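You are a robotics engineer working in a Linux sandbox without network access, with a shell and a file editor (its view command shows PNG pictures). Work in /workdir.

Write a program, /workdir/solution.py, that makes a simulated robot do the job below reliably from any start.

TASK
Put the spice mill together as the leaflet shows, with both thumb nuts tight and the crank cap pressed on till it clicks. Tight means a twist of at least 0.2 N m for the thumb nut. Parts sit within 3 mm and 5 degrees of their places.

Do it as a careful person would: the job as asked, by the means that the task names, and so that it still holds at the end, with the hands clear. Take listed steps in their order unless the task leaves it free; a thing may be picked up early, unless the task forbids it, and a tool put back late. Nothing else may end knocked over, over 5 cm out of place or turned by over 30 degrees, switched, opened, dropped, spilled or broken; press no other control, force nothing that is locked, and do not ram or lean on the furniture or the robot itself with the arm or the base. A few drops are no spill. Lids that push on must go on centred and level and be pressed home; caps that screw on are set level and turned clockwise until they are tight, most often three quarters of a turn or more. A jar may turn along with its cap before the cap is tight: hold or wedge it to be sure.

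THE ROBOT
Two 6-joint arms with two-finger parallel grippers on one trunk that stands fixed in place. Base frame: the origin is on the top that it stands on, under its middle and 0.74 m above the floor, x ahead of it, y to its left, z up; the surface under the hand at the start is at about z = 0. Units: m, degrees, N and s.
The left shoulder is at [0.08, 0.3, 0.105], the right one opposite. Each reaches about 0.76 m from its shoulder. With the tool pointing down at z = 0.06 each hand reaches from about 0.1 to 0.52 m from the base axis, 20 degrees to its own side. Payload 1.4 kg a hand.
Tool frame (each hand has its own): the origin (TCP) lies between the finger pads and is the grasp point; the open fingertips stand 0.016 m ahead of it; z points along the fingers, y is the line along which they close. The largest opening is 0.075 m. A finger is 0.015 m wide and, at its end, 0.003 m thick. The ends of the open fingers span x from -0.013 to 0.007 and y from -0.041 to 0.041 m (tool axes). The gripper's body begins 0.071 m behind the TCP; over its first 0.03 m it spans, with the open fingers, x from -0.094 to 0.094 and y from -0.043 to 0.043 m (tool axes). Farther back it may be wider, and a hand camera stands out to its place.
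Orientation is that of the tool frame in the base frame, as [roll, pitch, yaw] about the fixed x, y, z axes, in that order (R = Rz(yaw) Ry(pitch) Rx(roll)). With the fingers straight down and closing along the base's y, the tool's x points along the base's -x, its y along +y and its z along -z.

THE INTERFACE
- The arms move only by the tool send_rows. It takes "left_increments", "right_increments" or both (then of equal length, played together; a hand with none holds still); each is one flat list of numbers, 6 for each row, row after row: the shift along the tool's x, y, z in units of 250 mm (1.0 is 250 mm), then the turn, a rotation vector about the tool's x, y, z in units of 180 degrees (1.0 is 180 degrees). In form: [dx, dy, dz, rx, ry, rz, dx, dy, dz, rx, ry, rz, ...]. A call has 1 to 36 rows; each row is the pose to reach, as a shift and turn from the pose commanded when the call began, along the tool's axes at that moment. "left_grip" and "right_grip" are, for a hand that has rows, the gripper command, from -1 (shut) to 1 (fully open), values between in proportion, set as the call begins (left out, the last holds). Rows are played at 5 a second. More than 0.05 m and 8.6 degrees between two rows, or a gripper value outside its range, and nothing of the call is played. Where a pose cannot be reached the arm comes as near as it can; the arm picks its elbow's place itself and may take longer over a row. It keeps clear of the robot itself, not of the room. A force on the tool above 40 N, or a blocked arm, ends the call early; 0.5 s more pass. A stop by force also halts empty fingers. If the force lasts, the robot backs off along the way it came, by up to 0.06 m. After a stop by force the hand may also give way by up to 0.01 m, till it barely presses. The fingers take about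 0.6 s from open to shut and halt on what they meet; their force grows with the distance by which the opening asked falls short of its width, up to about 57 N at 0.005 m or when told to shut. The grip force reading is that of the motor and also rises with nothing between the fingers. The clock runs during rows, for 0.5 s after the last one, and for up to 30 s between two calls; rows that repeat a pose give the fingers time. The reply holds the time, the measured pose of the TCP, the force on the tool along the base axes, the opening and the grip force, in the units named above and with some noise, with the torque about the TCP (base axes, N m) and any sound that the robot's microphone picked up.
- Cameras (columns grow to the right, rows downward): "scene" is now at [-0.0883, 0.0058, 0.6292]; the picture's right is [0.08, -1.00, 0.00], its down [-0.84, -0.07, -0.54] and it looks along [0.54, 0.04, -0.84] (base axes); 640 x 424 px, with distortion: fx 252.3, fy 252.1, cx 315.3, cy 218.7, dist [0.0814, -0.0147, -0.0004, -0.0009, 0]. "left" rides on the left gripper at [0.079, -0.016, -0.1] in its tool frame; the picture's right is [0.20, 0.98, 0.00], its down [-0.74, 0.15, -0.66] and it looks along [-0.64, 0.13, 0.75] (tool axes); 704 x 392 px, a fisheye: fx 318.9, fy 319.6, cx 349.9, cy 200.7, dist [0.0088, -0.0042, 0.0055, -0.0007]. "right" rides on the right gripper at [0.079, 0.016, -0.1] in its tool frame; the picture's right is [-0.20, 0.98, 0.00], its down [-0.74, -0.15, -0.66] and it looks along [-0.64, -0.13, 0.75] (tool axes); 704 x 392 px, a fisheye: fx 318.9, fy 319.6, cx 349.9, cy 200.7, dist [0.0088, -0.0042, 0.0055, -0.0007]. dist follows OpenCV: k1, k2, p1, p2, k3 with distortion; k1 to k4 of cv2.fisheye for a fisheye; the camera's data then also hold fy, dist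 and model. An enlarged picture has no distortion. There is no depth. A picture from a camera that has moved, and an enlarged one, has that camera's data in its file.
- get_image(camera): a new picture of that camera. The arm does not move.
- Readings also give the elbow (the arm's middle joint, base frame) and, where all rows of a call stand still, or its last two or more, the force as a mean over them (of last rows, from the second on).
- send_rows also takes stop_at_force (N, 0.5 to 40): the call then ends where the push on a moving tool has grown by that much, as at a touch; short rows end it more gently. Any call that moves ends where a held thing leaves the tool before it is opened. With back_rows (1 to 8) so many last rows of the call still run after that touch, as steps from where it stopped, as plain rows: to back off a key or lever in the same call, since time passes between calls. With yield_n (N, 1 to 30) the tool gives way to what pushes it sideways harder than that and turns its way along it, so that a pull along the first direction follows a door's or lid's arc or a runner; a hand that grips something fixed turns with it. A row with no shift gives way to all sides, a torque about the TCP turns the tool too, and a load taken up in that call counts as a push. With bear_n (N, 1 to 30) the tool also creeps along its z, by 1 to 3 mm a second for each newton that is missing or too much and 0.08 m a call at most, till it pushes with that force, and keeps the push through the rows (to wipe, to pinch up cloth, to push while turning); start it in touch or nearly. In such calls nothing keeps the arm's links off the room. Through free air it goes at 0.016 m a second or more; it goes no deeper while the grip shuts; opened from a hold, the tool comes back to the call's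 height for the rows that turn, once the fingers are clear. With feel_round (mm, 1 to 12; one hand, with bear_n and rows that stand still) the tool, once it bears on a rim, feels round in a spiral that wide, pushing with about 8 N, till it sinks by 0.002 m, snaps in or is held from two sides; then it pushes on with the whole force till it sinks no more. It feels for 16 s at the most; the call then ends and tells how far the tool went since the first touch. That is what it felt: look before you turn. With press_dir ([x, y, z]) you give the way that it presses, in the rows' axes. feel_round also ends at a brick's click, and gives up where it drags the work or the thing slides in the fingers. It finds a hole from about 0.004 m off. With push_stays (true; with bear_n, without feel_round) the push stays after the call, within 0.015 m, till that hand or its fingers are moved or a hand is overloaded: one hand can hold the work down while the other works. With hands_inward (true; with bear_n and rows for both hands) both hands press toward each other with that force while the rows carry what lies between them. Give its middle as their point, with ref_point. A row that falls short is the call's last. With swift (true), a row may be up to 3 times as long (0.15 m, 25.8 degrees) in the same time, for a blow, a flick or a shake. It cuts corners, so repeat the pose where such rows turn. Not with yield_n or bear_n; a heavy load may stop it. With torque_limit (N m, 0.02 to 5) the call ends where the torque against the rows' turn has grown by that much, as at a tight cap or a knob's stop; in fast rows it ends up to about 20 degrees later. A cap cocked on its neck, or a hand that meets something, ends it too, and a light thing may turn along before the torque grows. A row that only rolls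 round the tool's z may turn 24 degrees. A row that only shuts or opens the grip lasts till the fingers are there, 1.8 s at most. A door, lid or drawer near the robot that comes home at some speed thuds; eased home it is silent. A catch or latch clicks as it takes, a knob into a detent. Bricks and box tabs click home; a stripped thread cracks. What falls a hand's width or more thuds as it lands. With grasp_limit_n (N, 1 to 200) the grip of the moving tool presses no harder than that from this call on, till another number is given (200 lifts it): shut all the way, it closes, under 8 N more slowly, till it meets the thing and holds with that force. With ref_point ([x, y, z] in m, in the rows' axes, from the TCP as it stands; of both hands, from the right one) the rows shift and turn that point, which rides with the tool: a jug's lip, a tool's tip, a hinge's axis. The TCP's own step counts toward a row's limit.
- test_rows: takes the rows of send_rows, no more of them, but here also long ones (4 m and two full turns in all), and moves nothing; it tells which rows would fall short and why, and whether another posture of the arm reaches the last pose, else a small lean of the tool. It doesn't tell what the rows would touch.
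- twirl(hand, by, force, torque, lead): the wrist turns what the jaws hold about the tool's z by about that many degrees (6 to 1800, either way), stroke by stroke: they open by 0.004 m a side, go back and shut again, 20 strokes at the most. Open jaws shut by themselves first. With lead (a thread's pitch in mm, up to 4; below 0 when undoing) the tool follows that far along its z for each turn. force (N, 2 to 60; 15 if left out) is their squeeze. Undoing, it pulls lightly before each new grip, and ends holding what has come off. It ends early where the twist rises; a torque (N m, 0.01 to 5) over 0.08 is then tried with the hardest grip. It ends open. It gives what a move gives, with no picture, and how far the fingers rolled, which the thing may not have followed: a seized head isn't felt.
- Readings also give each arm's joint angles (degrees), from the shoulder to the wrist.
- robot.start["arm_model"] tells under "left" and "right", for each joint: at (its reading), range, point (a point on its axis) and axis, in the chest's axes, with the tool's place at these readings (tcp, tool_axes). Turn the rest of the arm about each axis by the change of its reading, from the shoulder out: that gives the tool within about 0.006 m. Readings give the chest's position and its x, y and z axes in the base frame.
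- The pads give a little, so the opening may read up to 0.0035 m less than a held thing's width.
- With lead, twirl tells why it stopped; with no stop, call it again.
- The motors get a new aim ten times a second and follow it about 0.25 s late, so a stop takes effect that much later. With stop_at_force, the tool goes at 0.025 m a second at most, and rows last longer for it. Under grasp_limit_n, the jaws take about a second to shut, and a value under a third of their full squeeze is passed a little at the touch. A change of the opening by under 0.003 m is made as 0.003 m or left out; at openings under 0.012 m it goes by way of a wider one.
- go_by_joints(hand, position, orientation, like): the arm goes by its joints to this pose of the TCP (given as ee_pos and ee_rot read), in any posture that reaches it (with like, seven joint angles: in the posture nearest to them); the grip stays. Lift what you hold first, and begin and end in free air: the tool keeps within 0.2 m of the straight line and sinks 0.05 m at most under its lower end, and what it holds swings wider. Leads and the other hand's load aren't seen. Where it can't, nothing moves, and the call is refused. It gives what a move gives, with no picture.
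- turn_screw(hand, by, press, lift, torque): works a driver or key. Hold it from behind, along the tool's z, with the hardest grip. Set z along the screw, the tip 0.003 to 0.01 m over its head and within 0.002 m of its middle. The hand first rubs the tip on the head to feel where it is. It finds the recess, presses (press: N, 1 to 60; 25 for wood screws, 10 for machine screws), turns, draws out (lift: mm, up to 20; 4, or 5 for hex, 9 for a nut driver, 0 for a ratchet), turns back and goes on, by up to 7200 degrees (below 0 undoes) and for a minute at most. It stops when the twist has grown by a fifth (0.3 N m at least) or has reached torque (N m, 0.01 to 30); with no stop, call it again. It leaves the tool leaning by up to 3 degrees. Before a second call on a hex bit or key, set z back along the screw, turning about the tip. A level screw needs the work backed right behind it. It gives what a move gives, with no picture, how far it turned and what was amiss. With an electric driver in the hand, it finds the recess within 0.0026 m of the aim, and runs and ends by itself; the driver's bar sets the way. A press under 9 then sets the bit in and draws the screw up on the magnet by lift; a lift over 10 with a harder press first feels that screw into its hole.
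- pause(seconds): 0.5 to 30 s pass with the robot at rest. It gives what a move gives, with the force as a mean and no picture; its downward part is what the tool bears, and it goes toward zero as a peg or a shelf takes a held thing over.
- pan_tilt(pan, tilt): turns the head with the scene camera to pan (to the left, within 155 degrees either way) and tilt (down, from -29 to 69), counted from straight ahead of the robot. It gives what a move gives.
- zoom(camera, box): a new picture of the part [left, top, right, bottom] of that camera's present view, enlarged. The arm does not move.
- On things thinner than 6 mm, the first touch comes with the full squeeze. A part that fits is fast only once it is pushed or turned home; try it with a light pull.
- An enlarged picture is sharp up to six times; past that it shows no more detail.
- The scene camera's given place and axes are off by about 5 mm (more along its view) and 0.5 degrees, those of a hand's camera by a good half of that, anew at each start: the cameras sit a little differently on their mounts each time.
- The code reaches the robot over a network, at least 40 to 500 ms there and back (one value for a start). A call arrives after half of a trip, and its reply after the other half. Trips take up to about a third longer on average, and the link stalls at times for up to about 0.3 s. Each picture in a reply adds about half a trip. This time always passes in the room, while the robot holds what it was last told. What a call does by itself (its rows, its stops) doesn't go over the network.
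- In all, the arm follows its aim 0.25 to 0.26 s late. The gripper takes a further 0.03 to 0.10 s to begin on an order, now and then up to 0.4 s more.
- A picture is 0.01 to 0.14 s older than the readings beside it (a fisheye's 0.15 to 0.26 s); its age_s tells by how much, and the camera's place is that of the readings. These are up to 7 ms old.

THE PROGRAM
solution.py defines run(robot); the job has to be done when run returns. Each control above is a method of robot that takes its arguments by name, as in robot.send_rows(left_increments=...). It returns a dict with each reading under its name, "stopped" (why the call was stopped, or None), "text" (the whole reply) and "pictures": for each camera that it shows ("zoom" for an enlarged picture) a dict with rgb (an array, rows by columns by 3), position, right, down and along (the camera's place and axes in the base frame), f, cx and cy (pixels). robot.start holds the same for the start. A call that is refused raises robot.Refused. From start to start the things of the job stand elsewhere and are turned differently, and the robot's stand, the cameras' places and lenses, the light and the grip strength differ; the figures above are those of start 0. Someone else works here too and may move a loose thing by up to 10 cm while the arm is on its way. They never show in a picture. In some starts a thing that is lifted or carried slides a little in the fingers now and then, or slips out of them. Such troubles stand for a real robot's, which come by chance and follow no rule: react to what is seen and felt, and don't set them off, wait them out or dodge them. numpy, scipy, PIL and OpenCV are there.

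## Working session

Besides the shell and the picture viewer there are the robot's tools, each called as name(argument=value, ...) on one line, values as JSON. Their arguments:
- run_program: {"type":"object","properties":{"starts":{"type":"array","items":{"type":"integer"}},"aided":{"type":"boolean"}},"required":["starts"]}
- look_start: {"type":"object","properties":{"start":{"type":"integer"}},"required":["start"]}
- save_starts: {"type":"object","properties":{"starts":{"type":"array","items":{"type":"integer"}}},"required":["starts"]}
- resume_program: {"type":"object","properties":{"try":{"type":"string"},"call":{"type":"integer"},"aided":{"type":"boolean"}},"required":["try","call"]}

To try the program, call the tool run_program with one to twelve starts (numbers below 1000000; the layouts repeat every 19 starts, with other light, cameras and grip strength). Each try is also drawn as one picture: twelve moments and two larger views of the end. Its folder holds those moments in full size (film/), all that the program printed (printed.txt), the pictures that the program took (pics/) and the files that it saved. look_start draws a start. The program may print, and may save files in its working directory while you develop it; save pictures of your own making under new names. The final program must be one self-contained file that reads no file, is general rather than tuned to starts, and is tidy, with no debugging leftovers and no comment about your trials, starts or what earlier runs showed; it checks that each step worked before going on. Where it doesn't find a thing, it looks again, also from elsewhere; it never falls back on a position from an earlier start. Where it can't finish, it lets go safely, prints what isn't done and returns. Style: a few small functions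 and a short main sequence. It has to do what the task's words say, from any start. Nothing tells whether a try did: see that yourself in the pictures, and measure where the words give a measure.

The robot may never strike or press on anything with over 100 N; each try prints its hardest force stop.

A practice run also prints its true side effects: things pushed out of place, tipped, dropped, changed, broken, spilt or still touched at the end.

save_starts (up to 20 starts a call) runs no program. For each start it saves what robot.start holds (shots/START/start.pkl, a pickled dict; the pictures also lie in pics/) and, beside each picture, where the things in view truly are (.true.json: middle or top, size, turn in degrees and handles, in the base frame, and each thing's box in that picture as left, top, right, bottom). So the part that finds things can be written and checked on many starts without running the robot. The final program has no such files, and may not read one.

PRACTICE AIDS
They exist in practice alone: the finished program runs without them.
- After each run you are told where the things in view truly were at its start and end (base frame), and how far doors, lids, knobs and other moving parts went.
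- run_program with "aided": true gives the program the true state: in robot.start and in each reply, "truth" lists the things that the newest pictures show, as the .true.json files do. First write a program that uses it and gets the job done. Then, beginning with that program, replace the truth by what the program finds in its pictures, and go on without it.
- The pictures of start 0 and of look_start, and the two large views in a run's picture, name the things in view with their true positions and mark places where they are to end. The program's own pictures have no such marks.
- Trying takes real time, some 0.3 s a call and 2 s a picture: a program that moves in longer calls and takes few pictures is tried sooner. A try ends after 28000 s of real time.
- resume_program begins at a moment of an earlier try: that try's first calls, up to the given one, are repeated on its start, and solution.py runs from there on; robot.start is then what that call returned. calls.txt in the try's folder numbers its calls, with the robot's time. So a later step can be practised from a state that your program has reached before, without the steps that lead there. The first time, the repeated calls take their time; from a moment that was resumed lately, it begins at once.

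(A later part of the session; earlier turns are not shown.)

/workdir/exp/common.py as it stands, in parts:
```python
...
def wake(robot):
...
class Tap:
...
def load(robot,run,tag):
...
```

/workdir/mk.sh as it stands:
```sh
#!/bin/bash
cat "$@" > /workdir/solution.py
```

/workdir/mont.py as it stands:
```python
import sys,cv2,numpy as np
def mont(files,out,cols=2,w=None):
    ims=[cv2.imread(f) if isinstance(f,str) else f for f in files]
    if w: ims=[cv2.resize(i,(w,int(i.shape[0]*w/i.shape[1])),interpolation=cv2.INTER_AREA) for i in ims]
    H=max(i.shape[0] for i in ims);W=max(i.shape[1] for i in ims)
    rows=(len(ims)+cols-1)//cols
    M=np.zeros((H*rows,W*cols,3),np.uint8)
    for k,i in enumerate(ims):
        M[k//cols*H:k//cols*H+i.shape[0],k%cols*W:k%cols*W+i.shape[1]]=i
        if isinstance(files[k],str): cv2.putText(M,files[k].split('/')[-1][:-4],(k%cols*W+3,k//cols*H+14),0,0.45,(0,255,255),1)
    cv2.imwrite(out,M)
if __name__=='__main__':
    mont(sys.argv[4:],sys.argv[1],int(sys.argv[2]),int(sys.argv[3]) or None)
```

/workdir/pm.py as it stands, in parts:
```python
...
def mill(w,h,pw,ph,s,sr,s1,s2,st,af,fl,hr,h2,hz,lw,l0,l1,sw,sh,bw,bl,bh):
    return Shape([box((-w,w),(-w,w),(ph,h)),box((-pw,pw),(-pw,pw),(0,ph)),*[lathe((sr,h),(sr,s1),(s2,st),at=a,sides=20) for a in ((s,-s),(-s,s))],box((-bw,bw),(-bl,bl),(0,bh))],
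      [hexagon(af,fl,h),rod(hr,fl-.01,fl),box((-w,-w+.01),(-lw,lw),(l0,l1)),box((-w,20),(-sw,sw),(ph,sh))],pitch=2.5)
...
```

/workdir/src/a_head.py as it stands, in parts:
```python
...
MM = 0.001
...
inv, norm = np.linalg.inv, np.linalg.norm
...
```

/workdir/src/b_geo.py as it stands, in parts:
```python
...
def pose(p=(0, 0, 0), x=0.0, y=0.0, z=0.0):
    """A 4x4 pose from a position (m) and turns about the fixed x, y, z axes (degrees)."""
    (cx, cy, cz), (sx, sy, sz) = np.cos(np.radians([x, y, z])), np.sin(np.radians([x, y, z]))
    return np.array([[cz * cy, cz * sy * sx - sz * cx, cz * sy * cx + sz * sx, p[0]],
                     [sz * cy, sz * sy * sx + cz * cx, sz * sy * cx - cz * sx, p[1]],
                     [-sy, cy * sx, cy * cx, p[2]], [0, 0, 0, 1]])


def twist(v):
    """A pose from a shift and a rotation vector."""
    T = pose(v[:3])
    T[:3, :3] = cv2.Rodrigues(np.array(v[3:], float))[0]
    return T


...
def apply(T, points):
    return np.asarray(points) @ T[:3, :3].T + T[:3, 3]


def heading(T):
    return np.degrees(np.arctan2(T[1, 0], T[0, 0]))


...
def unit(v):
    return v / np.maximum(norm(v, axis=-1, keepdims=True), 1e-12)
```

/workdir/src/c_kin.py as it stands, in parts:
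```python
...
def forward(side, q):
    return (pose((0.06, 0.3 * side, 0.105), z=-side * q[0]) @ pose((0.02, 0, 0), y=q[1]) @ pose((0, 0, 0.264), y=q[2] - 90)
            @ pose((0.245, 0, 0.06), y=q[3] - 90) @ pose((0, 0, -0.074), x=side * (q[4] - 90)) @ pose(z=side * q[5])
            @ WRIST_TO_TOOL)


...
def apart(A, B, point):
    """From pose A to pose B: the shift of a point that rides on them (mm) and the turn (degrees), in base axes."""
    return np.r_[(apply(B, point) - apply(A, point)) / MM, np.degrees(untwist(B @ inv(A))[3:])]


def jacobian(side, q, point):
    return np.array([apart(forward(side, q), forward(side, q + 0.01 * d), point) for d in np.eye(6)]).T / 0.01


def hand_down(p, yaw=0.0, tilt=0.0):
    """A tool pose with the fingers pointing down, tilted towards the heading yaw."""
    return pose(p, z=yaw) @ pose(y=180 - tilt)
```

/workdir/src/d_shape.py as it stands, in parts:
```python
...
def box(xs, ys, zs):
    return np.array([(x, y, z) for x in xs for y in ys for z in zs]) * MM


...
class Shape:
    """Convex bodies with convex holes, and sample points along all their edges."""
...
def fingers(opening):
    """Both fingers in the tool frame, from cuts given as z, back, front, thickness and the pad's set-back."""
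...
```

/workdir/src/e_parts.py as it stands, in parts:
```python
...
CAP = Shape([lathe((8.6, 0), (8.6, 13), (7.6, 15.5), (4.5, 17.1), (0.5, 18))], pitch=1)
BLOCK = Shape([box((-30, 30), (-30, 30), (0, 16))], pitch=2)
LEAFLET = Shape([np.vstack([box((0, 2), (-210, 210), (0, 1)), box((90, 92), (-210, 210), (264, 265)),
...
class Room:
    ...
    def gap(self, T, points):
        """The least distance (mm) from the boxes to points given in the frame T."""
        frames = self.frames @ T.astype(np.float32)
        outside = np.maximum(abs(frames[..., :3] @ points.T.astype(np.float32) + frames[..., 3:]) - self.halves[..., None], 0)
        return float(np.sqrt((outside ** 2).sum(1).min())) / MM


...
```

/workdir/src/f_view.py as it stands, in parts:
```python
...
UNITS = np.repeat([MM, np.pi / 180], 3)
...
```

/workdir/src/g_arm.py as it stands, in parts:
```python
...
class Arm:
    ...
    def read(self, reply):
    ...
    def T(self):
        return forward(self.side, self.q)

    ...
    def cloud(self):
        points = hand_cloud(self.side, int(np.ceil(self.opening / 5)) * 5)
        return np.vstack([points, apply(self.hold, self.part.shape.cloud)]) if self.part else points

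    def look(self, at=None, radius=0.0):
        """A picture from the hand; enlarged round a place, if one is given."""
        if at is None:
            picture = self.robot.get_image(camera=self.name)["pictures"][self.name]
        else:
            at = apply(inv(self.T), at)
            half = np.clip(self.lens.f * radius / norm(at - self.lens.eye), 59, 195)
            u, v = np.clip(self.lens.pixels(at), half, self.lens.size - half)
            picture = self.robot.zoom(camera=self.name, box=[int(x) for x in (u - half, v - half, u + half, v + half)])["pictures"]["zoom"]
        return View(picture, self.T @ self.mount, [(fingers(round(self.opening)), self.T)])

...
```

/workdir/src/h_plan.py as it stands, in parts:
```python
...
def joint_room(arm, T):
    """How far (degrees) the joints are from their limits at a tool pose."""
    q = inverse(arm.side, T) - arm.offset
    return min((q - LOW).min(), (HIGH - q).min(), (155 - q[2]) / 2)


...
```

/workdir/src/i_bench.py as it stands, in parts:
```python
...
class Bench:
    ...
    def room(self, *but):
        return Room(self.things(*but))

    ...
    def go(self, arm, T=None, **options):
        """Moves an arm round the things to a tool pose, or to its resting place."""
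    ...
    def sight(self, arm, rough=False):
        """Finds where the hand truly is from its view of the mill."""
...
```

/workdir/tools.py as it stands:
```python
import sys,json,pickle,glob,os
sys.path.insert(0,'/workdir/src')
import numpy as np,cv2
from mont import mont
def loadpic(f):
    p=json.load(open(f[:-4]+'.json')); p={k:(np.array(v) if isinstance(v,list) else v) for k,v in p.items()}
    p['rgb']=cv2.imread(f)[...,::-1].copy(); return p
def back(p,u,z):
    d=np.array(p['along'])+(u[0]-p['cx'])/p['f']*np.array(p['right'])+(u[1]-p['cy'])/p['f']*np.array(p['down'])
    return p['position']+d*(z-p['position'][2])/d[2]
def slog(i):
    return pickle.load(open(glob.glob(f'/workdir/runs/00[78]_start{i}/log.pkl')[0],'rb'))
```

run_program(starts=[3], aided=true)

```text
start 3: the program ran to its end; ended at 96 s after 46 calls; force stops 0; side effects: none; picture: runs/019_start3/film.png
truly, at the start (base frame, m): mill drawer middle [0.306, 0.155, 0.02], turned -95.0 degrees; ring burr middle [0.147, 0.193, 0.013], turned -107.0 degrees; burr spindle middle [0.334, 0.295, 0.063], turned -103.0 degrees; brass hopper middle [0.427, -0.169, 0.032], turned 39.0 degrees; mill crank middle [0.198, -0.121, 0.016], turned -44.0 degrees; thumb nut middle [0.211, 0.078, 0.009], turned 63.0 degrees; thumb nut middle [0.42, -0.364, 0.009], turned -179.0 degrees; crank cap middle [0.255, 0.261, 0.009], turned 131.0 degrees; spindle block middle [0.334, 0.295, 0.008], turned -103.0 degrees; leaflet middle [0.578, 0.182, 0.133], turned -97.0 degrees
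truly, at the end (base frame, m): mill drawer middle [0.188, -0.025, 0.02], turned -92.0 degrees; ring burr middle [0.147, 0.193, 0.013], turned -107.0 degrees; brass hopper middle [0.427, -0.169, 0.032], turned 39.0 degrees; mill crank middle [0.198, -0.121, 0.016], turned -44.0 degrees; thumb nut middle [0.211, 0.078, 0.009], turned 63.0 degrees; thumb nut middle [0.42, -0.364, 0.009], turned -179.0 degrees; crank cap middle [0.255, 0.261, 0.009], turned 131.0 degrees; spindle block middle [0.334, 0.295, 0.008], turned -103.0 degrees; leaflet middle [0.578, 0.182, 0.133], turned -97.0 degrees
ht 0.78 [-13.38  12.     0.13   0.82  -2.17   0.27] #3
  sight 0.77 [0.95 0.33 0.41 0.01 0.23 0.02] #4
offset [ 2.9  -1.73  2.4  -2.49  1.31  2.45]
CHECKPOINT wake 18
plan drawer [((np.float64(-2.3081512002993323), 0, 0, 0), 'left'), ((np.float64(-7.130647822799591), 24, 0, 0), 'right')]
plan ring burr [((np.float64(7.354762743716212), 0, 0, 60), 'left'), ((np.float64(4.891631814129251), 32, 120, 300), 'right')]
plan spindle [((np.float64(9.88257633134248), 24, 105, 300), 'left'), ((np.float64(-1167.4219508059796), 48, 165, 0), 'right')]
plan hopper [((np.float64(5.34819066373365), 48, 315, 0), 'left'), ((np.float64(7.507702207533633), 32, 60, 0), 'right')]
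plan thumb nut [((np.float64(9.451142093126554), 24, 240, 75), 'left'), ((np.float64(12.012725875901483), 8, 60, 330), 'right')]
plan thumb nut [((np.float64(-1177.559868999827), 48, 90, 225), 'left'), ((np.float64(12.607828443756727), 8, 165, 255), 'right')]
plan crank [((np.float64(6.035639091450774), 24, 0, 0), 'left'), ((np.float64(6.139390439403189), 16, 135, 0), 'right')]
plan crank cap [((np.float64(5.7636929741074026), 24, 270, 45), 'left'), ((np.float64(4.240425605512412), 32, 300, 105), 'right')]
plan drawer [((np.float64(-2.3081512002993323), 0, 0, 0), 'left'), ((np.float64(-7.130647822799591), 24, 0, 0), 'right')]
  spot drawer 0.65 [-15.01   3.27  -6.52   0.33  -0.93   0.02] #5
  spot drawer 0.57 [-0.19  0.12  0.9  -0.03 -0.51  0.31] #6
  hold drawer 64.1 0.59 [-0.39 -0.66 -2.17 -0.6   0.65  0.37] #7
route margin -7.00225830078125
  hold drawer 64.1 0.54 [ 0.03 -0.08 -0.04 -0.03  0.1  -0.04] #8
  sight 0.35 [-1.72 -0.92  0.3  -0.27  0.2   0.61] #9
  align [11.7  -2.49  4.22 -1.44 -0.15  0.5 ]
  sight 0.24 [-0.43 -0.08  1.01 -0.52  0.27  0.14] #10
  align [ 0.12 -0.32  0.19 -0.62  0.88  0.13]
CHECKPOINT entry 33
  sight 0.30 [ 0.26  2.14 -0.08  0.37  0.81 -0.04] #11
-80 [-97.89   0.03   4.81   0.05   3.5   -0.48] [-6.7  4.  -0.6]
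  sight 0.34 [-1.65 -5.    1.67  0.13  0.31 -0.98] #12
-50 [-95.98   0.02  12.65   0.43   8.73  -1.09] [-15.6   2.9   3.5]
  sight 0.37 [-2.88 -5.76  1.49 -0.94  0.59 -0.16] #13
-20 [-93.8    0.23  22.01   0.04  14.59  -1.34] [-19.4   1.3   5. ]
  sight 0.37 [-0.72  1.36 -2.98 -0.53  0.03  0.82] #14
-8 [-92.06   0.14  26.19  -0.3   17.08  -1.12] [-20.3   1.6   6.9]
  hold drawer 64.1 0.56 [ 0.2   0.04 -0.13 -0.08 -0.48 -0.15] #15
[-92.03   0.21  26.34  -0.21  16.6   -0.97]
CHECKPOINT released 45
TRUTH mill drawer [-127.51   -7.97   20.  ] -92.0 0 [0.0, 0.039]
taken
```

```bash
cd /workdir && rm -f tmp/a.png; python3 mont.py tmp/a.png 3 500 runs/019_start3/d00[5-9]*.jpg runs/019_start3/d011*.jpg
```

```text
(no output)
```

View /workdir/tmp/a.png

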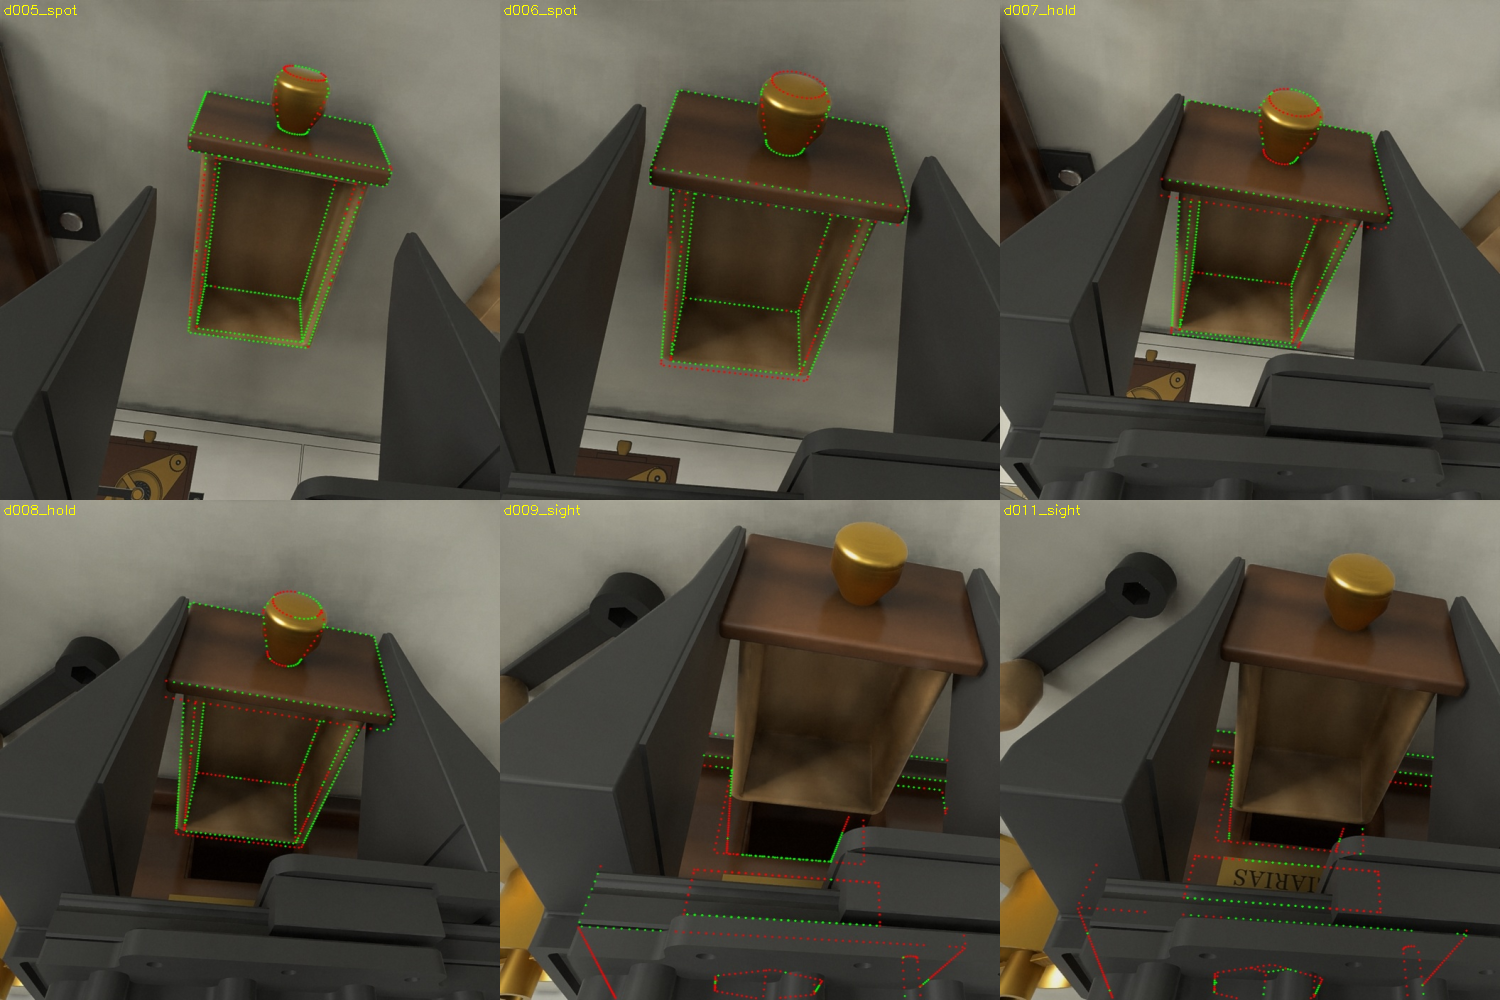

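```bash
cd /workdir && cat > tmp/bl.py <<'E'
import sys; sys.path.insert(0,'/workdir')
from dev import *
import json,glob
from tools import loadpic
for f in ['runs/019_start3/pics/014_left','runs/019_start3/pics/000_right']:
    print(glob.glob(f+'*'))
E
python3 tmp/bl.py; cat dev.py; ls runs/019_start3/pics | grep png | tr '\n' ' '; rm -f tmp/a.png; python3 mont.py tmp/a.png 1 1408 runs/019_start3/pics/014_left.png
```

```text
['runs/019_start3/pics/014_left.png', 'runs/019_start3/pics/014_left.json']
['runs/019_start3/pics/000_right.png', 'runs/019_start3/pics/000_right.json']
import sys; sys.path.insert(0,'/workdir')
from tools import *
import time
DEBUG=False
for f in sorted(glob.glob('/workdir/src/[a-g]_*.py')): exec(open(f).read())
np.set_printoptions(precision=2,suppress=True,linewidth=180)
def draw(v,shape,T,others=(),im=None,s=1,col=(0,255,0)):
    if im is None: im=cv2.resize(v.rgb[...,::-1],None,fx=s,fy=s,interpolation=cv2.INTER_CUBIC).copy()
    p,uv,n=v.edges(shape,T,others,most=3000)
    if len(uv):
      o,t=v.match(uv,n,1.5)
      for u,tt in zip(uv,t): cv2.circle(im,tuple(int(x) for x in ((u+.5)*s-.5)*16),int(16*1.0),col if tt>.3 else (0,0,255),-1,cv2.LINE_AA,4)
    return im
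NAME={'mill drawer':'drawer','ring burr':'ring','burr spindle':'spindle','brass hopper':'hopper','mill crank':'crank','thumb nut':'nut','crank cap':'cap'}
def truepose(t):
    n=NAME[t['name']]; c=t['centre']; T=pose((c[0],c[1],t['foot_top_z'][0]),z=t['yaw'])
    if n=='drawer': return T@pose(z=90)@pose((-0.031,0,0))
    if n=='ring': return T@pose(z=90)
    if n=='crank': return T@pose((-0.0355,0,0))
    return T
000_left.png 000_right.png 000_scene.png 005_zoom.png 010_zoom.png 012_scene.png 014_left.png 015_zoom.png 020_right.png 021_zoom.png 026_zoom.png 028_zoom.png 033_zoom.png 036_zoom.png 037_zoom.png 042_zoom.png 044_zoom.png 047_zoom.png 050_zoom.png 053_zoom.png 054_zoom.png 059_scene.png 
```

View /workdir/tmp/a.png

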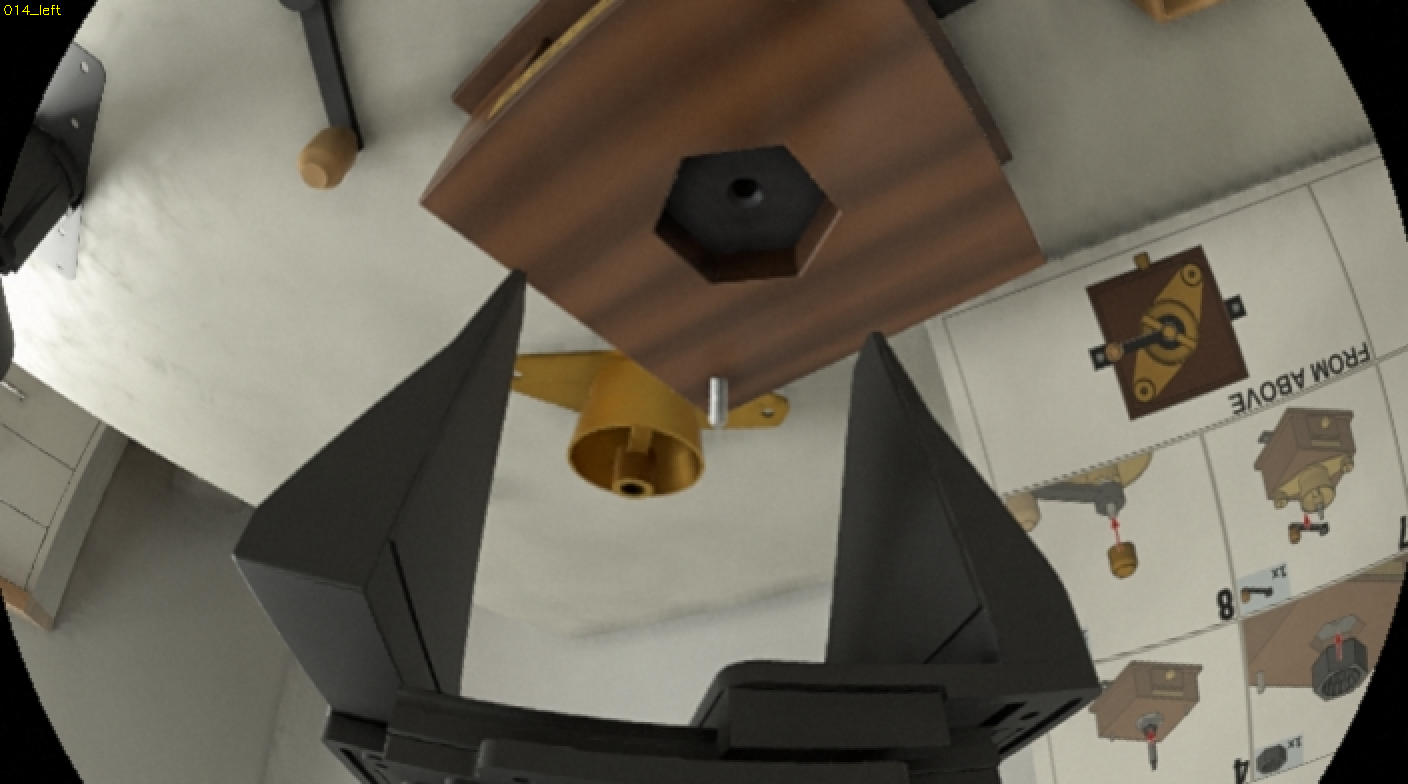

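```bash
cd /workdir && python3 - <<'E'
s=open('src/e_parts.py').read()
s=s.replace("BLOCK = Shape","PALM = Shape([box((-95, 21), (-60, 60), (-100, -71))], pitch=20)\nBLOCK = Shape")
open('src/e_parts.py','w').write(s)
s=open('src/g_arm.py').read()
s=s.replace("[(fingers(round(self.opening)), self.T)])","[(fingers(round(self.opening)), self.T), (PALM, self.T)])")
open('src/g_arm.py','w').write(s)
E
cat > exp/e5.py <<'E'
def run(robot):
    b=wake(Tap(robot)); rng=np.random.default_rng(1); log=[]
    c=apply(b.mill.T,(0,0,.06))
    for a in b.arms:
        n=0
        while n<14:
            tilt=rng.uniform(0,55); yaw=rng.uniform(-180,180); d=rng.uniform(.19,.32)
            R=hand_down((0,0,0),yaw,tilt)@pose(x=rng.uniform(-15,15))
            loc=a.mount[:3,3]+d*unit(np.array([-.42,0.1*a.side,.9]))
            U=pose(c-R[:3,:3]@loc)@R
            if joint_room(a,U)<5 or b.room().gap(U,a.cloud())<20 or U[2,3]<.03 or U[0,3]<.1 or abs(U[1,3])>.45: continue
            n+=1
            b.go(a,U); b.sight(a,True); ok=b.sight(a); ok=b.sight(a)
            if ok: log.append(dict(side=a.side,q=a.q-a.offset,seen=inv(a.T@a.mount)@b.mill.T,mount=a.mount,qt=a.q))
        b.go(a)
    pickle.dump((log,b.mill.T),open('cal.pkl','wb'))
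E
./mk.sh src/[a-i]_*.py exp/common.py exp/e5.py
```

```text
(no output)
```

run_program(starts=[3,5], aided=true)

```text
start 3: the program ran to its end; ended at 283 s after 132 calls; force stops 0; side effects: none; picture: runs/020_start3/film.png
truly, at the start (base frame, m): mill drawer middle [0.306, 0.155, 0.02], turned -95.0 degrees; ring burr middle [0.147, 0.193, 0.013], turned -107.0 degrees; burr spindle middle [0.334, 0.295, 0.063], turned -103.0 degrees; brass hopper middle [0.427, -0.169, 0.032], turned 39.0 degrees; mill crank middle [0.198, -0.121, 0.016], turned -44.0 degrees; thumb nut middle [0.211, 0.078, 0.009], turned 63.0 degrees; thumb nut middle [0.42, -0.364, 0.009], turned -179.0 degrees; crank cap middle [0.255, 0.261, 0.009], turned 131.0 degrees; spindle block middle [0.334, 0.295, 0.008], turned -103.0 degrees; leaflet middle [0.578, 0.182, 0.133], turned -97.0 degrees
truly, at the end (base frame, m): mill drawer middle [0.306, 0.155, 0.02], turned -95.0 degrees; ring burr middle [0.147, 0.193, 0.013], turned -107.0 degrees; burr spindle middle [0.334, 0.295, 0.063], turned -103.0 degrees; brass hopper middle [0.427, -0.169, 0.032], turned 39.0 degrees; mill crank middle [0.198, -0.121, 0.016], turned -44.0 degrees; thumb nut middle [0.211, 0.078, 0.009], turned 63.0 degrees; thumb nut middle [0.42, -0.364, 0.009], turned -179.0 degrees; crank cap middle [0.255, 0.261, 0.009], turned 131.0 degrees; spindle block middle [0.334, 0.295, 0.008], turned -103.0 degrees
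2  0.23  0.03  0.06  0.01] #43
  sight 0.84 [ 1.48  1.85  5.69 -0.17 -0.89 -0.7 ] #44
  sight 0.74 [ 0.12  0.24  0.04  0.06  0.18 -0.25] #45
  sight 0.74 [-0.03  0.16 -0.05 -0.01  0.01 -0.  ] #46
  sight 0.81 [-8.22  4.12  8.55 -1.69 -1.36 -0.04] #47
  sight 0.64 [ 0.7  -0.08  0.43 -0.3   0.31 -0.03] #48
  sight 0.64 [-0.21 -0.07 -0.14  0.    0.   -0.  ] #49
  sight 0.84 [ 13.42 -11.49   5.6    6.24  -2.23  -0.45] #50
  sight 0.83 [ 0.27  0.41  0.01 -0.12  0.03  0.01] #51
  sight 0.83 [0.12 0.06 0.09 0.01 0.01 0.01] #52
  sight 0.88 [-1.07  2.73 -1.86 -2.08  0.49 -0.28] #53
  sight 0.78 [-0.3  -0.02 -0.66 -0.   -0.14 -0.18] #54
  sight 0.78 [-0.14  0.09  0.07 -0.1  -0.04 -0.03] #55
  sight 0.82 [ 1.2  -5.62  9.22  2.55 -3.73 -0.27] #56
  sight 0.80 [ 0.37  0.54 -0.09 -0.2   0.19 -0.11] #57
  sight 0.80 [ 0.1  -0.12 -0.01 -0.    0.02  0.03] #58
  sight 0.82 [-1.88  2.97 -5.08 -0.84  0.16 -0.09] #59
  sight 0.77 [ 0.73  0.4  -0.12 -0.33  0.13 -0.05] #60
  sight 0.76 [ 0.12  0.07  0.11  0.   -0.01  0.  ] #61
  sight 0.72 [-0.55 -0.52  6.75  0.25 -0.34  0.03] #62
  sight 0.69 [ 0.63  0.13 -0.03 -0.13  0.37 -0.18] #63
  sight 0.68 [-0.04 -0.01 -0.08  0.01  0.01 -0.01] #64
  sight 0.76 [-1.18  1.3  -8.92 -0.53  0.09  0.51] #65
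  sight 0.70 [ 0.85 -0.35  0.05 -0.25  0.45  0.03] #66
  sight 0.68 [ 0.98  0.19  0.   -0.02  0.29  0.49] #67
  sight 0.78 [-2.59 -0.59  5.36 -0.46 -1.12 -0.32] #68
  sight 0.67 [ 0.35  0.53 -0.89 -0.02 -0.13 -0.28] #69
  sight 0.66 [ 0.06  0.04 -0.04  0.   -0.   -0.02] #70
  sight 0.84 [ 4.16 -2.79 -1.61  2.45  0.09 -0.9 ] #71
  sight 0.79 [ 0.44  0.45 -0.49 -0.13  0.17 -0.01] #72
  sight 0.78 [-0.02 -0.02 -0.06 -0.    0.02  0.01] #73
  sight 0.83 [-2.38  1.15 -6.11  0.01  0.19 -0.18] #74
  sight 0.80 [ 0.37  0.05 -0.21 -0.05 -0.01  0.16] #75
  sight 0.80 [ 0.    0.07  0.07 -0.01 -0.07 -0.  ] #76
  sight 0.86 [-6.55  6.37  6.98 -2.3   0.31  0.15] #77
  sight 0.81 [ 0.51  0.5  -1.49 -0.18 -0.07 -0.23] #78
  sight 0.80 [-0.06  0.02 -0.07 -0.01 -0.01 -0.01] #79
  sight 0.81 [ 4.75 -9.29  5.02  0.42 -2.52  1.04] #80
  sight 0.70 [ 0.32  0.15 -0.06 -0.19  0.23  0.04] #81
  sight 0.70 [-0.04 -0.18 -0.11  0.04 -0.02  0.01] #82
  sight 0.78 [-0.18  0.92 -6.81  0.79 -0.04 -1.5 ] #83
  sight 0.75 [ 0.85 -0.13  0.21  0.    0.68  0.29] #84
  sight 0.75 [0.16 0.15 0.06 0.01 0.05 0.05] #85
  sight 0.86 [-3.36  4.55  1.23 -1.89  0.32 -0.2 ] #86
  sight 0.80 [ 0.41 -0.05 -0.93 -0.05 -0.13 -0.36] #87
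  sight 0.81 [-0.08  0.02 -0.04 -0.02 -0.01 -0.  ] #88

start 5: the program ran to its end; ended at 233 s after 132 calls; force stops 0; side effects: none; picture: runs/020_start5/film.png
truly, at the start (base frame, m): mill drawer middle [0.265, 0.249, 0.02], turned 51.0 degrees; ring burr middle [0.394, 0.219, 0.013], turned 26.0 degrees; burr spindle middle [0.404, 0.353, 0.063], turned -81.0 degrees; brass hopper middle [0.508, -0.064, 0.032], turned 172.0 degrees; mill crank middle [0.32, -0.206, 0.016], turned 107.0 degrees; thumb nut middle [0.422, -0.216, 0.009], turned 41.0 degrees; thumb nut middle [0.145, 0.078, 0.009], turned -143.0 degrees; crank cap middle [0.252, 0.363, 0.009], turned -148.0 degrees; spindle block middle [0.404, 0.353, 0.008], turned -81.0 degrees; leaflet middle [0.617, 0.261, 0.133], turned -91.0 degrees
truly, at the end (base frame, m): mill drawer middle [0.265, 0.249, 0.02], turned 51.0 degrees; ring burr middle [0.394, 0.219, 0.013], turned 26.0 degrees; burr spindle middle [0.404, 0.353, 0.063], turned -81.0 degrees; brass hopper middle [0.508, -0.064, 0.032], turned 172.0 degrees; mill crank middle [0.32, -0.206, 0.016], turned 107.0 degrees; thumb nut middle [0.422, -0.216, 0.009], turned 41.0 degrees; thumb nut middle [0.145, 0.078, 0.009], turned -143.0 degrees; crank cap middle [0.252, 0.363, 0.009], turned -148.0 degrees; spindle block middle [0.404, 0.353, 0.008], turned -81.0 degrees
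  -0.  ] #43
  sight 0.82 [-2.11 -2.12  2.14  0.29  0.64 -0.17] #44
  sight 0.77 [ 2.28 -1.45 -0.15 -0.17 -0.54 -0.91] #45
  sight 0.77 [-0.01  0.11 -0.11  0.02  0.   -0.01] #46
  sight 0.71 [-13.76  -3.21 -13.92  -0.16   0.67   0.63] #47
  sight 0.70 [ 0.44  1.27 -0.2   0.21 -0.23  0.38] #48
  sight 0.70 [-0.05 -0.01 -0.09 -0.01  0.01  0.05] #49
  sight 0.82 [ 4.37  1.78  7.22  1.1  -2.43 -1.49] #50
  sight 0.77 [ 0.93 -1.03 -1.   -0.42  0.29 -0.69] #51
  sight 0.78 [ 0.06  0.15  0.13 -0.03  0.05 -0.02] #52
  sight 0.76 [-3.11 -1.53 -2.56 -0.01  1.38  0.93] #53
  sight 0.76 [ 0.62  0.77 -0.09 -0.1  -0.41  0.63] #54
  sight 0.76 [ 0.01 -0.06 -0.02 -0.02 -0.    0.  ] #55
  sight 0.78 [ 1.01 -0.14  2.82 -0.27 -0.35 -0.79] #56
  sight 0.86 [ 0.09 -0.32 -0.16 -0.44 -0.08  0.37] #57
  sight 0.85 [ 0.04  0.15  0.07 -0.02  0.01  0.03] #58
  sight 0.78 [  2.13  -3.38 -11.25   1.95  -0.22   0.87] #59
  sight 0.64 [ 0.01 -0.82  0.56  0.42  0.2  -0.35] #60
  sight 0.64 [-0.06  0.06 -0.17  0.    0.01 -0.02] #61
  sight 0.79 [-6.14  3.68  3.65 -2.52  0.87 -0.42] #62
  sight 0.81 [-0.74  0.15  0.01 -0.45  0.42  0.58] #63
  sight 0.82 [ 0.28  0.06  0.03 -0.    0.07  0.03] #64
  sight 0.86 [ 0.79 -1.4  -3.91  1.12 -1.5  -0.18] #65
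  sight 0.78 [ 0.17  0.22 -0.35  0.09 -0.08 -0.47] #66
  sight 0.78 [-0.11 -0.05 -0.03  0.02 -0.01 -0.01] #67
  sight 0.74 [-2.26  1.19  1.32  0.43  1.79  0.45] #68
  sight 0.76 [ 0.37  1.03 -0.32  0.11 -0.31  0.27] #69
  sight 0.76 [-0.06 -0.06 -0.07  0.01 -0.02 -0.01] #70
  sight 0.76 [ 1.05 -1.74  3.04 -0.08 -0.29 -0.43] #71
  sight 0.72 [ 0.71 -0.57 -0.48 -0.72 -0.06 -0.03] #72
  sight 0.73 [-0.01  0.13  0.1  -0.01 -0.03 -0.  ] #73
  sight 0.70 [-1.72 -0.54 -3.63  1.07  0.21  0.64] #74
  sight 0.67 [ 1.67  0.67  0.65  0.25  0.41 -0.38] #75
  sight 0.67 [-0.01 -0.12 -0.11  0.02  0.02  0.  ] #76
  sight 0.73 [-1.89  0.86  5.1  -0.34 -1.41 -0.15] #77
  sight 0.71 [ 0.69 -0.4  -0.55 -0.51 -0.04  0.14] #78
  sight 0.71 [ 0.01  0.08  0.12 -0.02 -0.05  0.06] #79
  sight 0.76 [-1.64 -2.16 -4.94  0.79  0.63  1.03] #80
  sight 0.67 [ 1.01  0.63  1.16  0.41 -0.04 -0.1 ] #81
  sight 0.67 [ 0.02 -0.01 -0.08  0.01 -0.01  0.04] #82
  sight 0.72 [-3.09  0.57  3.89 -1.32 -0.41  0.14] #83
  sight 0.72 [ 0.56  0.36 -0.4  -0.17  0.13  0.15] #84
  sight 0.71 [ 0.11 -0.02  0.04 -0.02  0.01 -0.  ] #85
  sight 0.82 [ 2.47  1.75  0.78  1.03 -1.56 -0.13] #86
  sight 0.78 [ 0.63 -0.83 -0.85 -0.28  0.01 -0.41] #87
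  sight 0.79 [-0.04  0.19 -0.13 -0.03 -0.09 -0.01] #88
```

```bash
cd /workdir && cat > tmp/cal.py <<'E'
import sys; sys.path.insert(0,'/workdir')
from dev import *
import pickle
from scipy.optimize import least_squares
def grav(side,q):
    # generic gravity torque shape: height gradient of wrist / tool
    J=jacobian(side,q,(0,0,-0.1)); return J[2]/4
for run in ('020_start3','020_start5'):
  log,M0=pickle.load(open(f'runs/{run}/cal.pkl','rb'))
  for name,use in (('off+mill',(0,0,0,0)),('+mount rot',(1,0,0,0)),('+mount all',(1,1,0,0)),('+grav',(1,0,1,0)),('+grav+mount',(1,1,1,0)),('+gain',(1,1,1,1))):
    def res(x,raw=False):
        M=pose((x[0]*MM,x[1]*MM,0))@M0@pose(z=x[2]); out=[]
        for l in log:
            y=x[3:27] if l['side']>0 else x[27:]
            q=l['q']+y[:6]+y[12:18]*grav(l['side'],l['q'])*use[2]+y[18:24]*(l['q']-[30,20,70,70,90,0])/100*use[3]
            mount=l['mount']@twist(y[6:12]*UNITS*np.repeat([use[1],use[0]],3))
            S=forward(l['side'],q)@mount@l['seen']
            out.append(apart(M,S,(0,0,.06)))
        out=np.array(out)
        if raw: return out
        return np.r_[(out/[1,1,1,.4,.4,.4]).ravel(),x*0.05]
    r=least_squares(res,np.zeros(51)); o=res(r.x,True)
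    print(run,name,'rms',np.sqrt((o**2).mean(0)),'mill',M0[:2,3]*1000+r.x[:2],heading(M0)+r.x[2])
    for y in (r.x[3:27],r.x[27:]): print('     ',y[:6],y[6:12] if use[0] else '',y[12:18] if use[2] else '',y[18:] if use[3] else '')
E
python3 tmp/cal.py
```

```text
020_start3 off+mill rms [0.93 0.88 0.96 0.3  0.41 0.4 ] mill [335.15 -20.61] 0.2770819133878012
      [-0.48  0.21 -0.44 -1.54 -0.92 -0.97]   
      [-0.15  0.25 -0.68 -1.44  0.38 -0.33]   
020_start3 +mount rot rms [0.8  0.77 0.81 0.27 0.36 0.41] mill [334.97 -20.77] 0.04786151696606944
      [-0.57  0.37 -0.47 -1.44 -0.98 -0.78] [ 0.   -0.   -0.   -0.28 -0.3   0.33]  
      [-0.29  0.35 -0.6  -1.42  0.24  0.62] [ 0.    0.   -0.   -0.31  0.34 -0.94]  
020_start3 +mount all rms [0.71 0.67 0.82 0.25 0.37 0.4 ] mill [334.14 -20.42] -0.0014656336985693352
      [-0.46  0.27  0.04 -1.82 -0.97 -0.75] [ 0.07  2.26 -0.78 -0.19 -0.28  0.32]  
      [-0.17  0.38 -0.56 -1.45  0.23  0.6 ] [ 0.62 -0.03 -0.51 -0.38  0.18 -0.88]  
020_start3 +grav rms [0.73 0.7  0.73 0.24 0.35 0.41] mill [335.25 -19.68] 0.1585928160130331
      [-0.66  0.1   0.03 -1.46 -0.97 -0.85] [ 0.    0.    0.   -0.25 -0.23  0.26] [-0.   -0.1   0.37 -1.11 -1.65  3.02] 
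      [-0.15  1.06 -0.4  -1.43  0.36  0.6 ] [-0.   -0.   -0.   -0.4   0.34 -0.87] [ 0.    0.38  0.36 -0.59  2.44 -1.  ] 
020_start3 +grav+mount rms [0.72 0.64 0.73 0.23 0.35 0.41] mill [334.19 -18.05] 0.24022119353184232
      [-0.67 -0.02  1.42 -1.95 -0.95 -0.71] [ 0.08  2.36 -1.49 -0.21 -0.28  0.33] [ 0.    0.    0.86 -0.72 -0.95  2.27] 
      [ 0.12  1.22 -0.5  -1.57  0.35  0.62] [ 0.65  0.53 -0.1  -0.42  0.17 -0.82] [-0.    0.47  0.2  -0.19  2.88 -1.02] 
020_start3 +gain rms [0.68 0.63 0.69 0.23 0.32 0.35] mill [332.64 -17.53] 0.3248239565466705
      [-0.76 -2.67  4.07 -1.63 -0.95 -0.33] [-0.27  2.66 -0.99 -0.56 -0.42  0.53] [-0.   -1.78  3.2  -2.71  0.86  1.66] [ 0.76 -2.3   0.96  1.2  -0.42  1.38]
      [ 0.31  1.7  -1.17 -1.59  0.46  0.8 ] [ 0.75  0.62 -0.08 -0.43  0.17 -0.83] [-0.    0.92 -0.74 -0.38  2.94 -0.25] [ 0.58  0.55 -0.72 -0.08  0.33  0.46]
020_start5 off+mill rms [1.09 0.82 0.97 0.38 0.37 0.4 ] mill [314.81  36.36] 0.9670560114900322
      [-1.07  0.27  0.5   3.83  1.12 -1.72]   
      [ 1.48  0.07 -0.02  0.84  0.35 -1.69]   
020_start5 +mount rot rms [0.83 0.75 0.86 0.33 0.32 0.4 ] mill [314.76  36.38] 1.467308972808593
      [-1.11  0.2   0.53  3.78  1.07 -0.8 ] [-0.    0.    0.    0.05 -0.11  0.65]  
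      [ 1.36  0.34 -0.23  1.07  0.45 -2.11] [ 0.   -0.    0.   -0.25  0.47  0.18]  
020_start5 +mount all rms [0.79 0.76 0.82 0.32 0.33 0.4 ] mill [314.34  36.92] 1.4485318281422412
      [-1.08  0.13  0.9   3.52  1.09 -0.82] [ 0.08  1.51 -0.69  0.1  -0.1   0.61]  
      [ 1.44  0.34 -0.23  1.05  0.45 -1.73] [-0.54  0.    0.14 -0.24  0.62 -0.07]  
020_start5 +grav rms [0.71 0.74 0.77 0.26 0.28 0.38] mill [315.48  36.65] 1.476411198054608
      [-1.15  0.63 -0.07  3.83  1.06 -1.03] [ 0.    0.    0.    0.04 -0.    0.49] [-0.    0.27 -0.34 -0.16 -1.93  2.96] 
      [ 1.37  0.03 -2.61  1.33  0.6  -2.32] [ 0.    0.    0.   -0.34  0.46  0.29] [ 0.   -0.39 -1.77  1.38  1.34  9.13] 
020_start5 +grav+mount rms [0.69 0.76 0.76 0.26 0.28 0.38] mill [316.5   36.68] 1.492080794814562
      [-1.25  0.73 -0.46  3.87  1.08 -1.04] [ 0.26  0.03  0.5   0.09 -0.07  0.51] [-0.    0.3  -0.57  0.02 -1.92  3.05] 
      [ 1.27  0.19 -2.88  1.31  0.6  -2.14] [-0.74  0.52  0.42 -0.27  0.67  0.12] [ 0.   -0.32 -1.98  1.7   1.68  9.42] 
020_start5 +gain rms [0.72 0.71 0.75 0.22 0.27 0.32] mill [316.41  35.67] 1.4851995714080726
      [-1.15  0.44 -0.07  4.07  1.07 -0.96] [ 0.19  0.    0.78 -0.03 -0.06  0.55] [ 0.   -0.07  0.11  0.22 -1.45 -2.14] [ 0.13 -0.62  0.55  0.1  -0.01  0.73]
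      [ 1.11  3.14 -4.55  1.31  0.79 -2.09] [-0.77  0.61  0.21 -0.13  0.66  0.25] [-0.    1.71 -3.6   2.01  1.3   2.68] [ 0.91  3.12 -0.4   0.16  0.98  0.6 ]
```

```bash
cd /workdir && cat > tmp/cal2.py <<'E'
import sys; sys.path.insert(0,'/workdir')
from dev import *
import pickle
from scipy.optimize import least_squares
for run in ('020_start3','020_start5'):
  log0,M0=pickle.load(open(f'runs/{run}/cal.pkl','rb')); print('scene',M0[:2,3]*1000,heading(M0))
  for side in (1,-1):
   log=[l for l in log0 if l['side']==side]
   for use in (0,1):
    def res(x,raw=False):
        M=pose((x[0]*MM,x[1]*MM,x[2]*MM*use))@M0@pose(x=x[3]*use,y=x[4]*use); out=[]
        for l in log:
            q=l['q']+x[5:11]*[0,1,1,1,1,1]
            S=pose((0.06,.3*side,0),z=-side*x[5])@pose((-0.06,-.3*side,0))@forward(l['side'],q)@l['mount']@twist(np.r_[0,0,0,x[11:14]]*UNITS)@l['seen']
            out.append(apart(M,S,(0,0,.06)))
        out=np.array(out)
        if raw: return out
        return np.r_[(out/[1,1,1,.4,.4,.4]).ravel(),x*0.02]
    r=least_squares(res,np.zeros(14)); o=res(r.x,True); sd=np.sqrt(np.diag(inv(r.jac.T@r.jac)))
    print(run,side,'rms',np.sqrt((o**2).mean(0)),'mill',M0[:2,3]*1000+r.x[:2],r.x[2:5],'off',r.x[5:11],r.x[11:],'sd',sd[:3])
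E
python3 tmp/cal2.py; cat runs/020_start3/pics/000_scene.json; python3 -c "
import pickle
for s in (3,5):
  d=pickle.load(open(f'/workdir/shots/{s}/start.pkl','rb')); print({k:v for k,v in d.items() if k not in('pictures','text','arm_model')}); print(d['arm_model']['left'])
"
```

```text
scene [315.07 -15.91] 0.45579896871457276
020_start3 1 rms [1.05 0.75 0.66 0.27 0.31 0.44] mill [335.65 -20.5 ] [ 0. -0. -0.] off [-0.7   0.42 -0.51 -1.45 -1.   -0.18] [-0.31 -0.44  0.72] sd [ 2.03  1.85 50.  ]
020_start3 1 rms [0.93 0.68 0.5  0.15 0.29 0.41] mill [335.87 -22.2 ] [ 3.35 -1.09  0.05] off [-0.75 -0.17 -0.25 -1.66 -1.12 -0.79] [-0.48 -0.19 -0.3 ] sd [2.21 2.03 4.2 ]
020_start3 -1 rms [0.48 0.72 0.9  0.29 0.4  0.36] mill [331.58 -17.12] [-0.  0. -0.] off [ 0.42  0.37 -0.59 -1.48  0.22  1.11] [-0.34  0.4  -1.22] sd [ 1.83  1.87 50.  ]
020_start3 -1 rms [0.39 0.65 0.5  0.21 0.26 0.3 ] mill [326.48 -15.49] [-9.1  -0.13  1.59] off [ 0.73  1.35 -0.02 -2.07 -0.08  1.2 ] [-0.11  0.2  -0.58] sd [2.11 2.22 4.05]
scene [334.12  29.39] -0.015784410249406314
020_start5 1 rms [1.   0.82 0.82 0.21 0.32 0.45] mill [308.85  31.  ] [-0. -0.  0.] off [ 0.16  0.18  0.54  3.8   1.09 -1.17] [ 0.07 -0.06  0.42] sd [ 1.65  1.51 50.  ]
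020_start5 1 rms [0.93 0.79 0.76 0.17 0.27 0.38] mill [307.39  28.29] [ 3.1  -0.98  0.11] off [ 0.3  -0.36  0.58  3.81  0.83 -1.19] [-0.04  0.03 -0.1 ] sd [2.   1.71 3.14]
020_start5 -1 rms [0.61 0.65 0.88 0.41 0.32 0.34] mill [324.53  28.49] [-0. -0. -0.] off [-0.35  0.33 -0.24  1.12  0.45 -2.42] [-0.23  0.46  0.33] sd [ 1.97  1.61 50.  ]
020_start5 -1 rms [0.56 0.7  0.44 0.3  0.25 0.3 ] mill [318.76  30.93] [-6.93 -0.02  1.32] off [ 0.08  1.    0.3   0.62  0.08 -2.05] [-0.15  0.28  0.71] sd [2.39 1.97 3.73]
{"position": [-0.0847, 0.0044, 0.6332], "right": [0.058, -0.9983, 0.0], "down": [-0.8059, -0.0468, -0.5902], "along": [0.5892, 0.0343, -0.8072], "f": 316.5, "cx": 315.3, "cy": 218.7, "fy": 316.2, "dist": [0.0814, -0.0147, -0.0004, -0.0009, 0], "model": "radial", "age_s": 0.044}{'stopped': None, 'time': 0.0, 'left_ee_pos': [0.3995, 0.2923, 0.1155], 'left_ee_rot': [-178.9, 0.1, -179.4], 'left_wrist_force': [-0.4, -0.9, 0.7], 'left_wrist_torque': [-0.01, 0.01, 0.0], 'left_grip_width': 0.0751, 'left_grasp_force': 0.0, 'left_joint angles': [0.6, 24.8, 0.0, 76.4, 78.7, 88.9, 1.2], 'left_elbow': [0.191, 0.2989, 0.3449], 'right_ee_pos': [0.3997, -0.2932, 0.1226], 'right_ee_rot': [178.9, -0.4, 179.5], 'right_wrist_force': [-0.6, -0.1, 0.8], 'right_wrist_torque': [0.04, 0.01, -0.02], 'right_grip_width': 0.0751, 'right_grasp_force': 0.1, 'right_joint angles': [0.5, 25.6, 0.0, 73.7, 81.1, 88.9, 1.0], 'right_elbow': [0.1941, -0.2989, 0.3428], 'chest position': [0.0, -0.0001, 0.1051], 'chest axes': [[1.0, 0.0, 0.0], [0.0, 1.0, 0.0], [0.0, 0.0, 1.0]], 'head pan, tilt': [3.3, 53.8]}
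{'at': [0.62, 24.85, 0.0, 76.38, 78.65, 88.9, 1.18], 'range': [[-148.0, 173.0], [-88.0, 118.0], [0.0, 0.0], [2.0, 175.0], [-88.0, 88.0], [2.0, 178.0], [-118.0, 118.0]], 'point': [[0.06, 0.3, -0.0409], [0.08, 0.2998, 0.0], [0.08, 0.2998, 0.0], [0.1909, 0.2986, 0.2396], [0.4429, 0.2959, 0.2508], [0.4826, 0.2955, 0.1768], [0.4431, 0.2952, 0.1415]], 'axis': [[0.0, 0.0, -1.0], [0.0107, 0.9999, 0.0], [0.0, 0.0, 0.0], [0.0107, 0.9999, 0.0], [0.0107, 0.9999, 0.0], [0.9999, -0.0107, 0.0022], [-0.002, 0.0192, 0.9998]], 'slides': [False, False, False, False, False, False, False], 'tcp': [0.3994, 0.2923, 0.0104], 'tool_axes': [[-1.0, -0.0098, -0.0018], [-0.0098, 0.9998, -0.0192], [0.002, -0.0192, -0.9998]]}
{'stopped': None, 'time': 0.0, 'left_ee_pos': [0.3994, 0.2927, 0.1107], 'left_ee_rot': [-178.8, 0.1, -179.5], 'left_wrist_force': [-0.4, 0.1, -0.1], 'left_wrist_torque': [0.01, -0.02, 0.02], 'left_grip_width': 0.075, 'left_grasp_force': 0.0, 'left_joint angles': [0.5, 24.8, 0.0, 77.5, 77.6, 88.8, 1.0], 'left_elbow': [0.191, 0.2989, 0.345], 'right_ee_pos': [0.3988, -0.2933, 0.1227], 'right_ee_rot': [179.1, -0.6, 179.4], 'right_wrist_force': [0.0, 0.6, 0.0], 'right_wrist_torque': [0.02, -0.02, -0.01], 'right_grip_width': 0.075, 'right_grasp_force': 0.1, 'right_joint angles': [0.5, 25.6, 0.0, 73.8, 81.2, 89.1, 1.2], 'right_elbow': [0.194, -0.2989, 0.3431], 'chest position': [-0.0, 0.0002, 0.105], 'chest axes': [[1.0, 0.0, 0.0], [0.0, 1.0, 0.0], [0.0, 0.0, 1.0]], 'head pan, tilt': [2.5, 55.6]}
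{'at': [0.52, 24.8, 0.0, 77.48, 77.59, 88.79, 0.97], 'range': [[-148.0, 173.0], [-88.0, 118.0], [0.0, 0.0], [2.0, 175.0], [-88.0, 88.0], [2.0, 178.0], [-118.0, 118.0]], 'point': [[0.06, 0.3, -0.0409], [0.08, 0.2998, 0.0], [0.08, 0.2998, 0.0], [0.1907, 0.2988, 0.2397], [0.4429, 0.2965, 0.2462], [0.4825, 0.2962, 0.1723], [0.4431, 0.2958, 0.1369]], 'axis': [[0.0, 0.0, -1.0], [0.009, 1.0, 0.0], [0.0, 0.0, 0.0], [0.009, 1.0, 0.0], [0.009, 1.0, 0.0], [1.0, -0.009, 0.0021], [-0.0019, 0.021, 0.9998]], 'slides': [False, False, False, False, False, False, False], 'tcp': [0.3994, 0.2927, 0.0058], 'tool_axes': [[-1.0, -0.0079, -0.0017], [-0.0078, 0.9997, -0.0211], [0.0019, -0.021, -0.9998]]}
```

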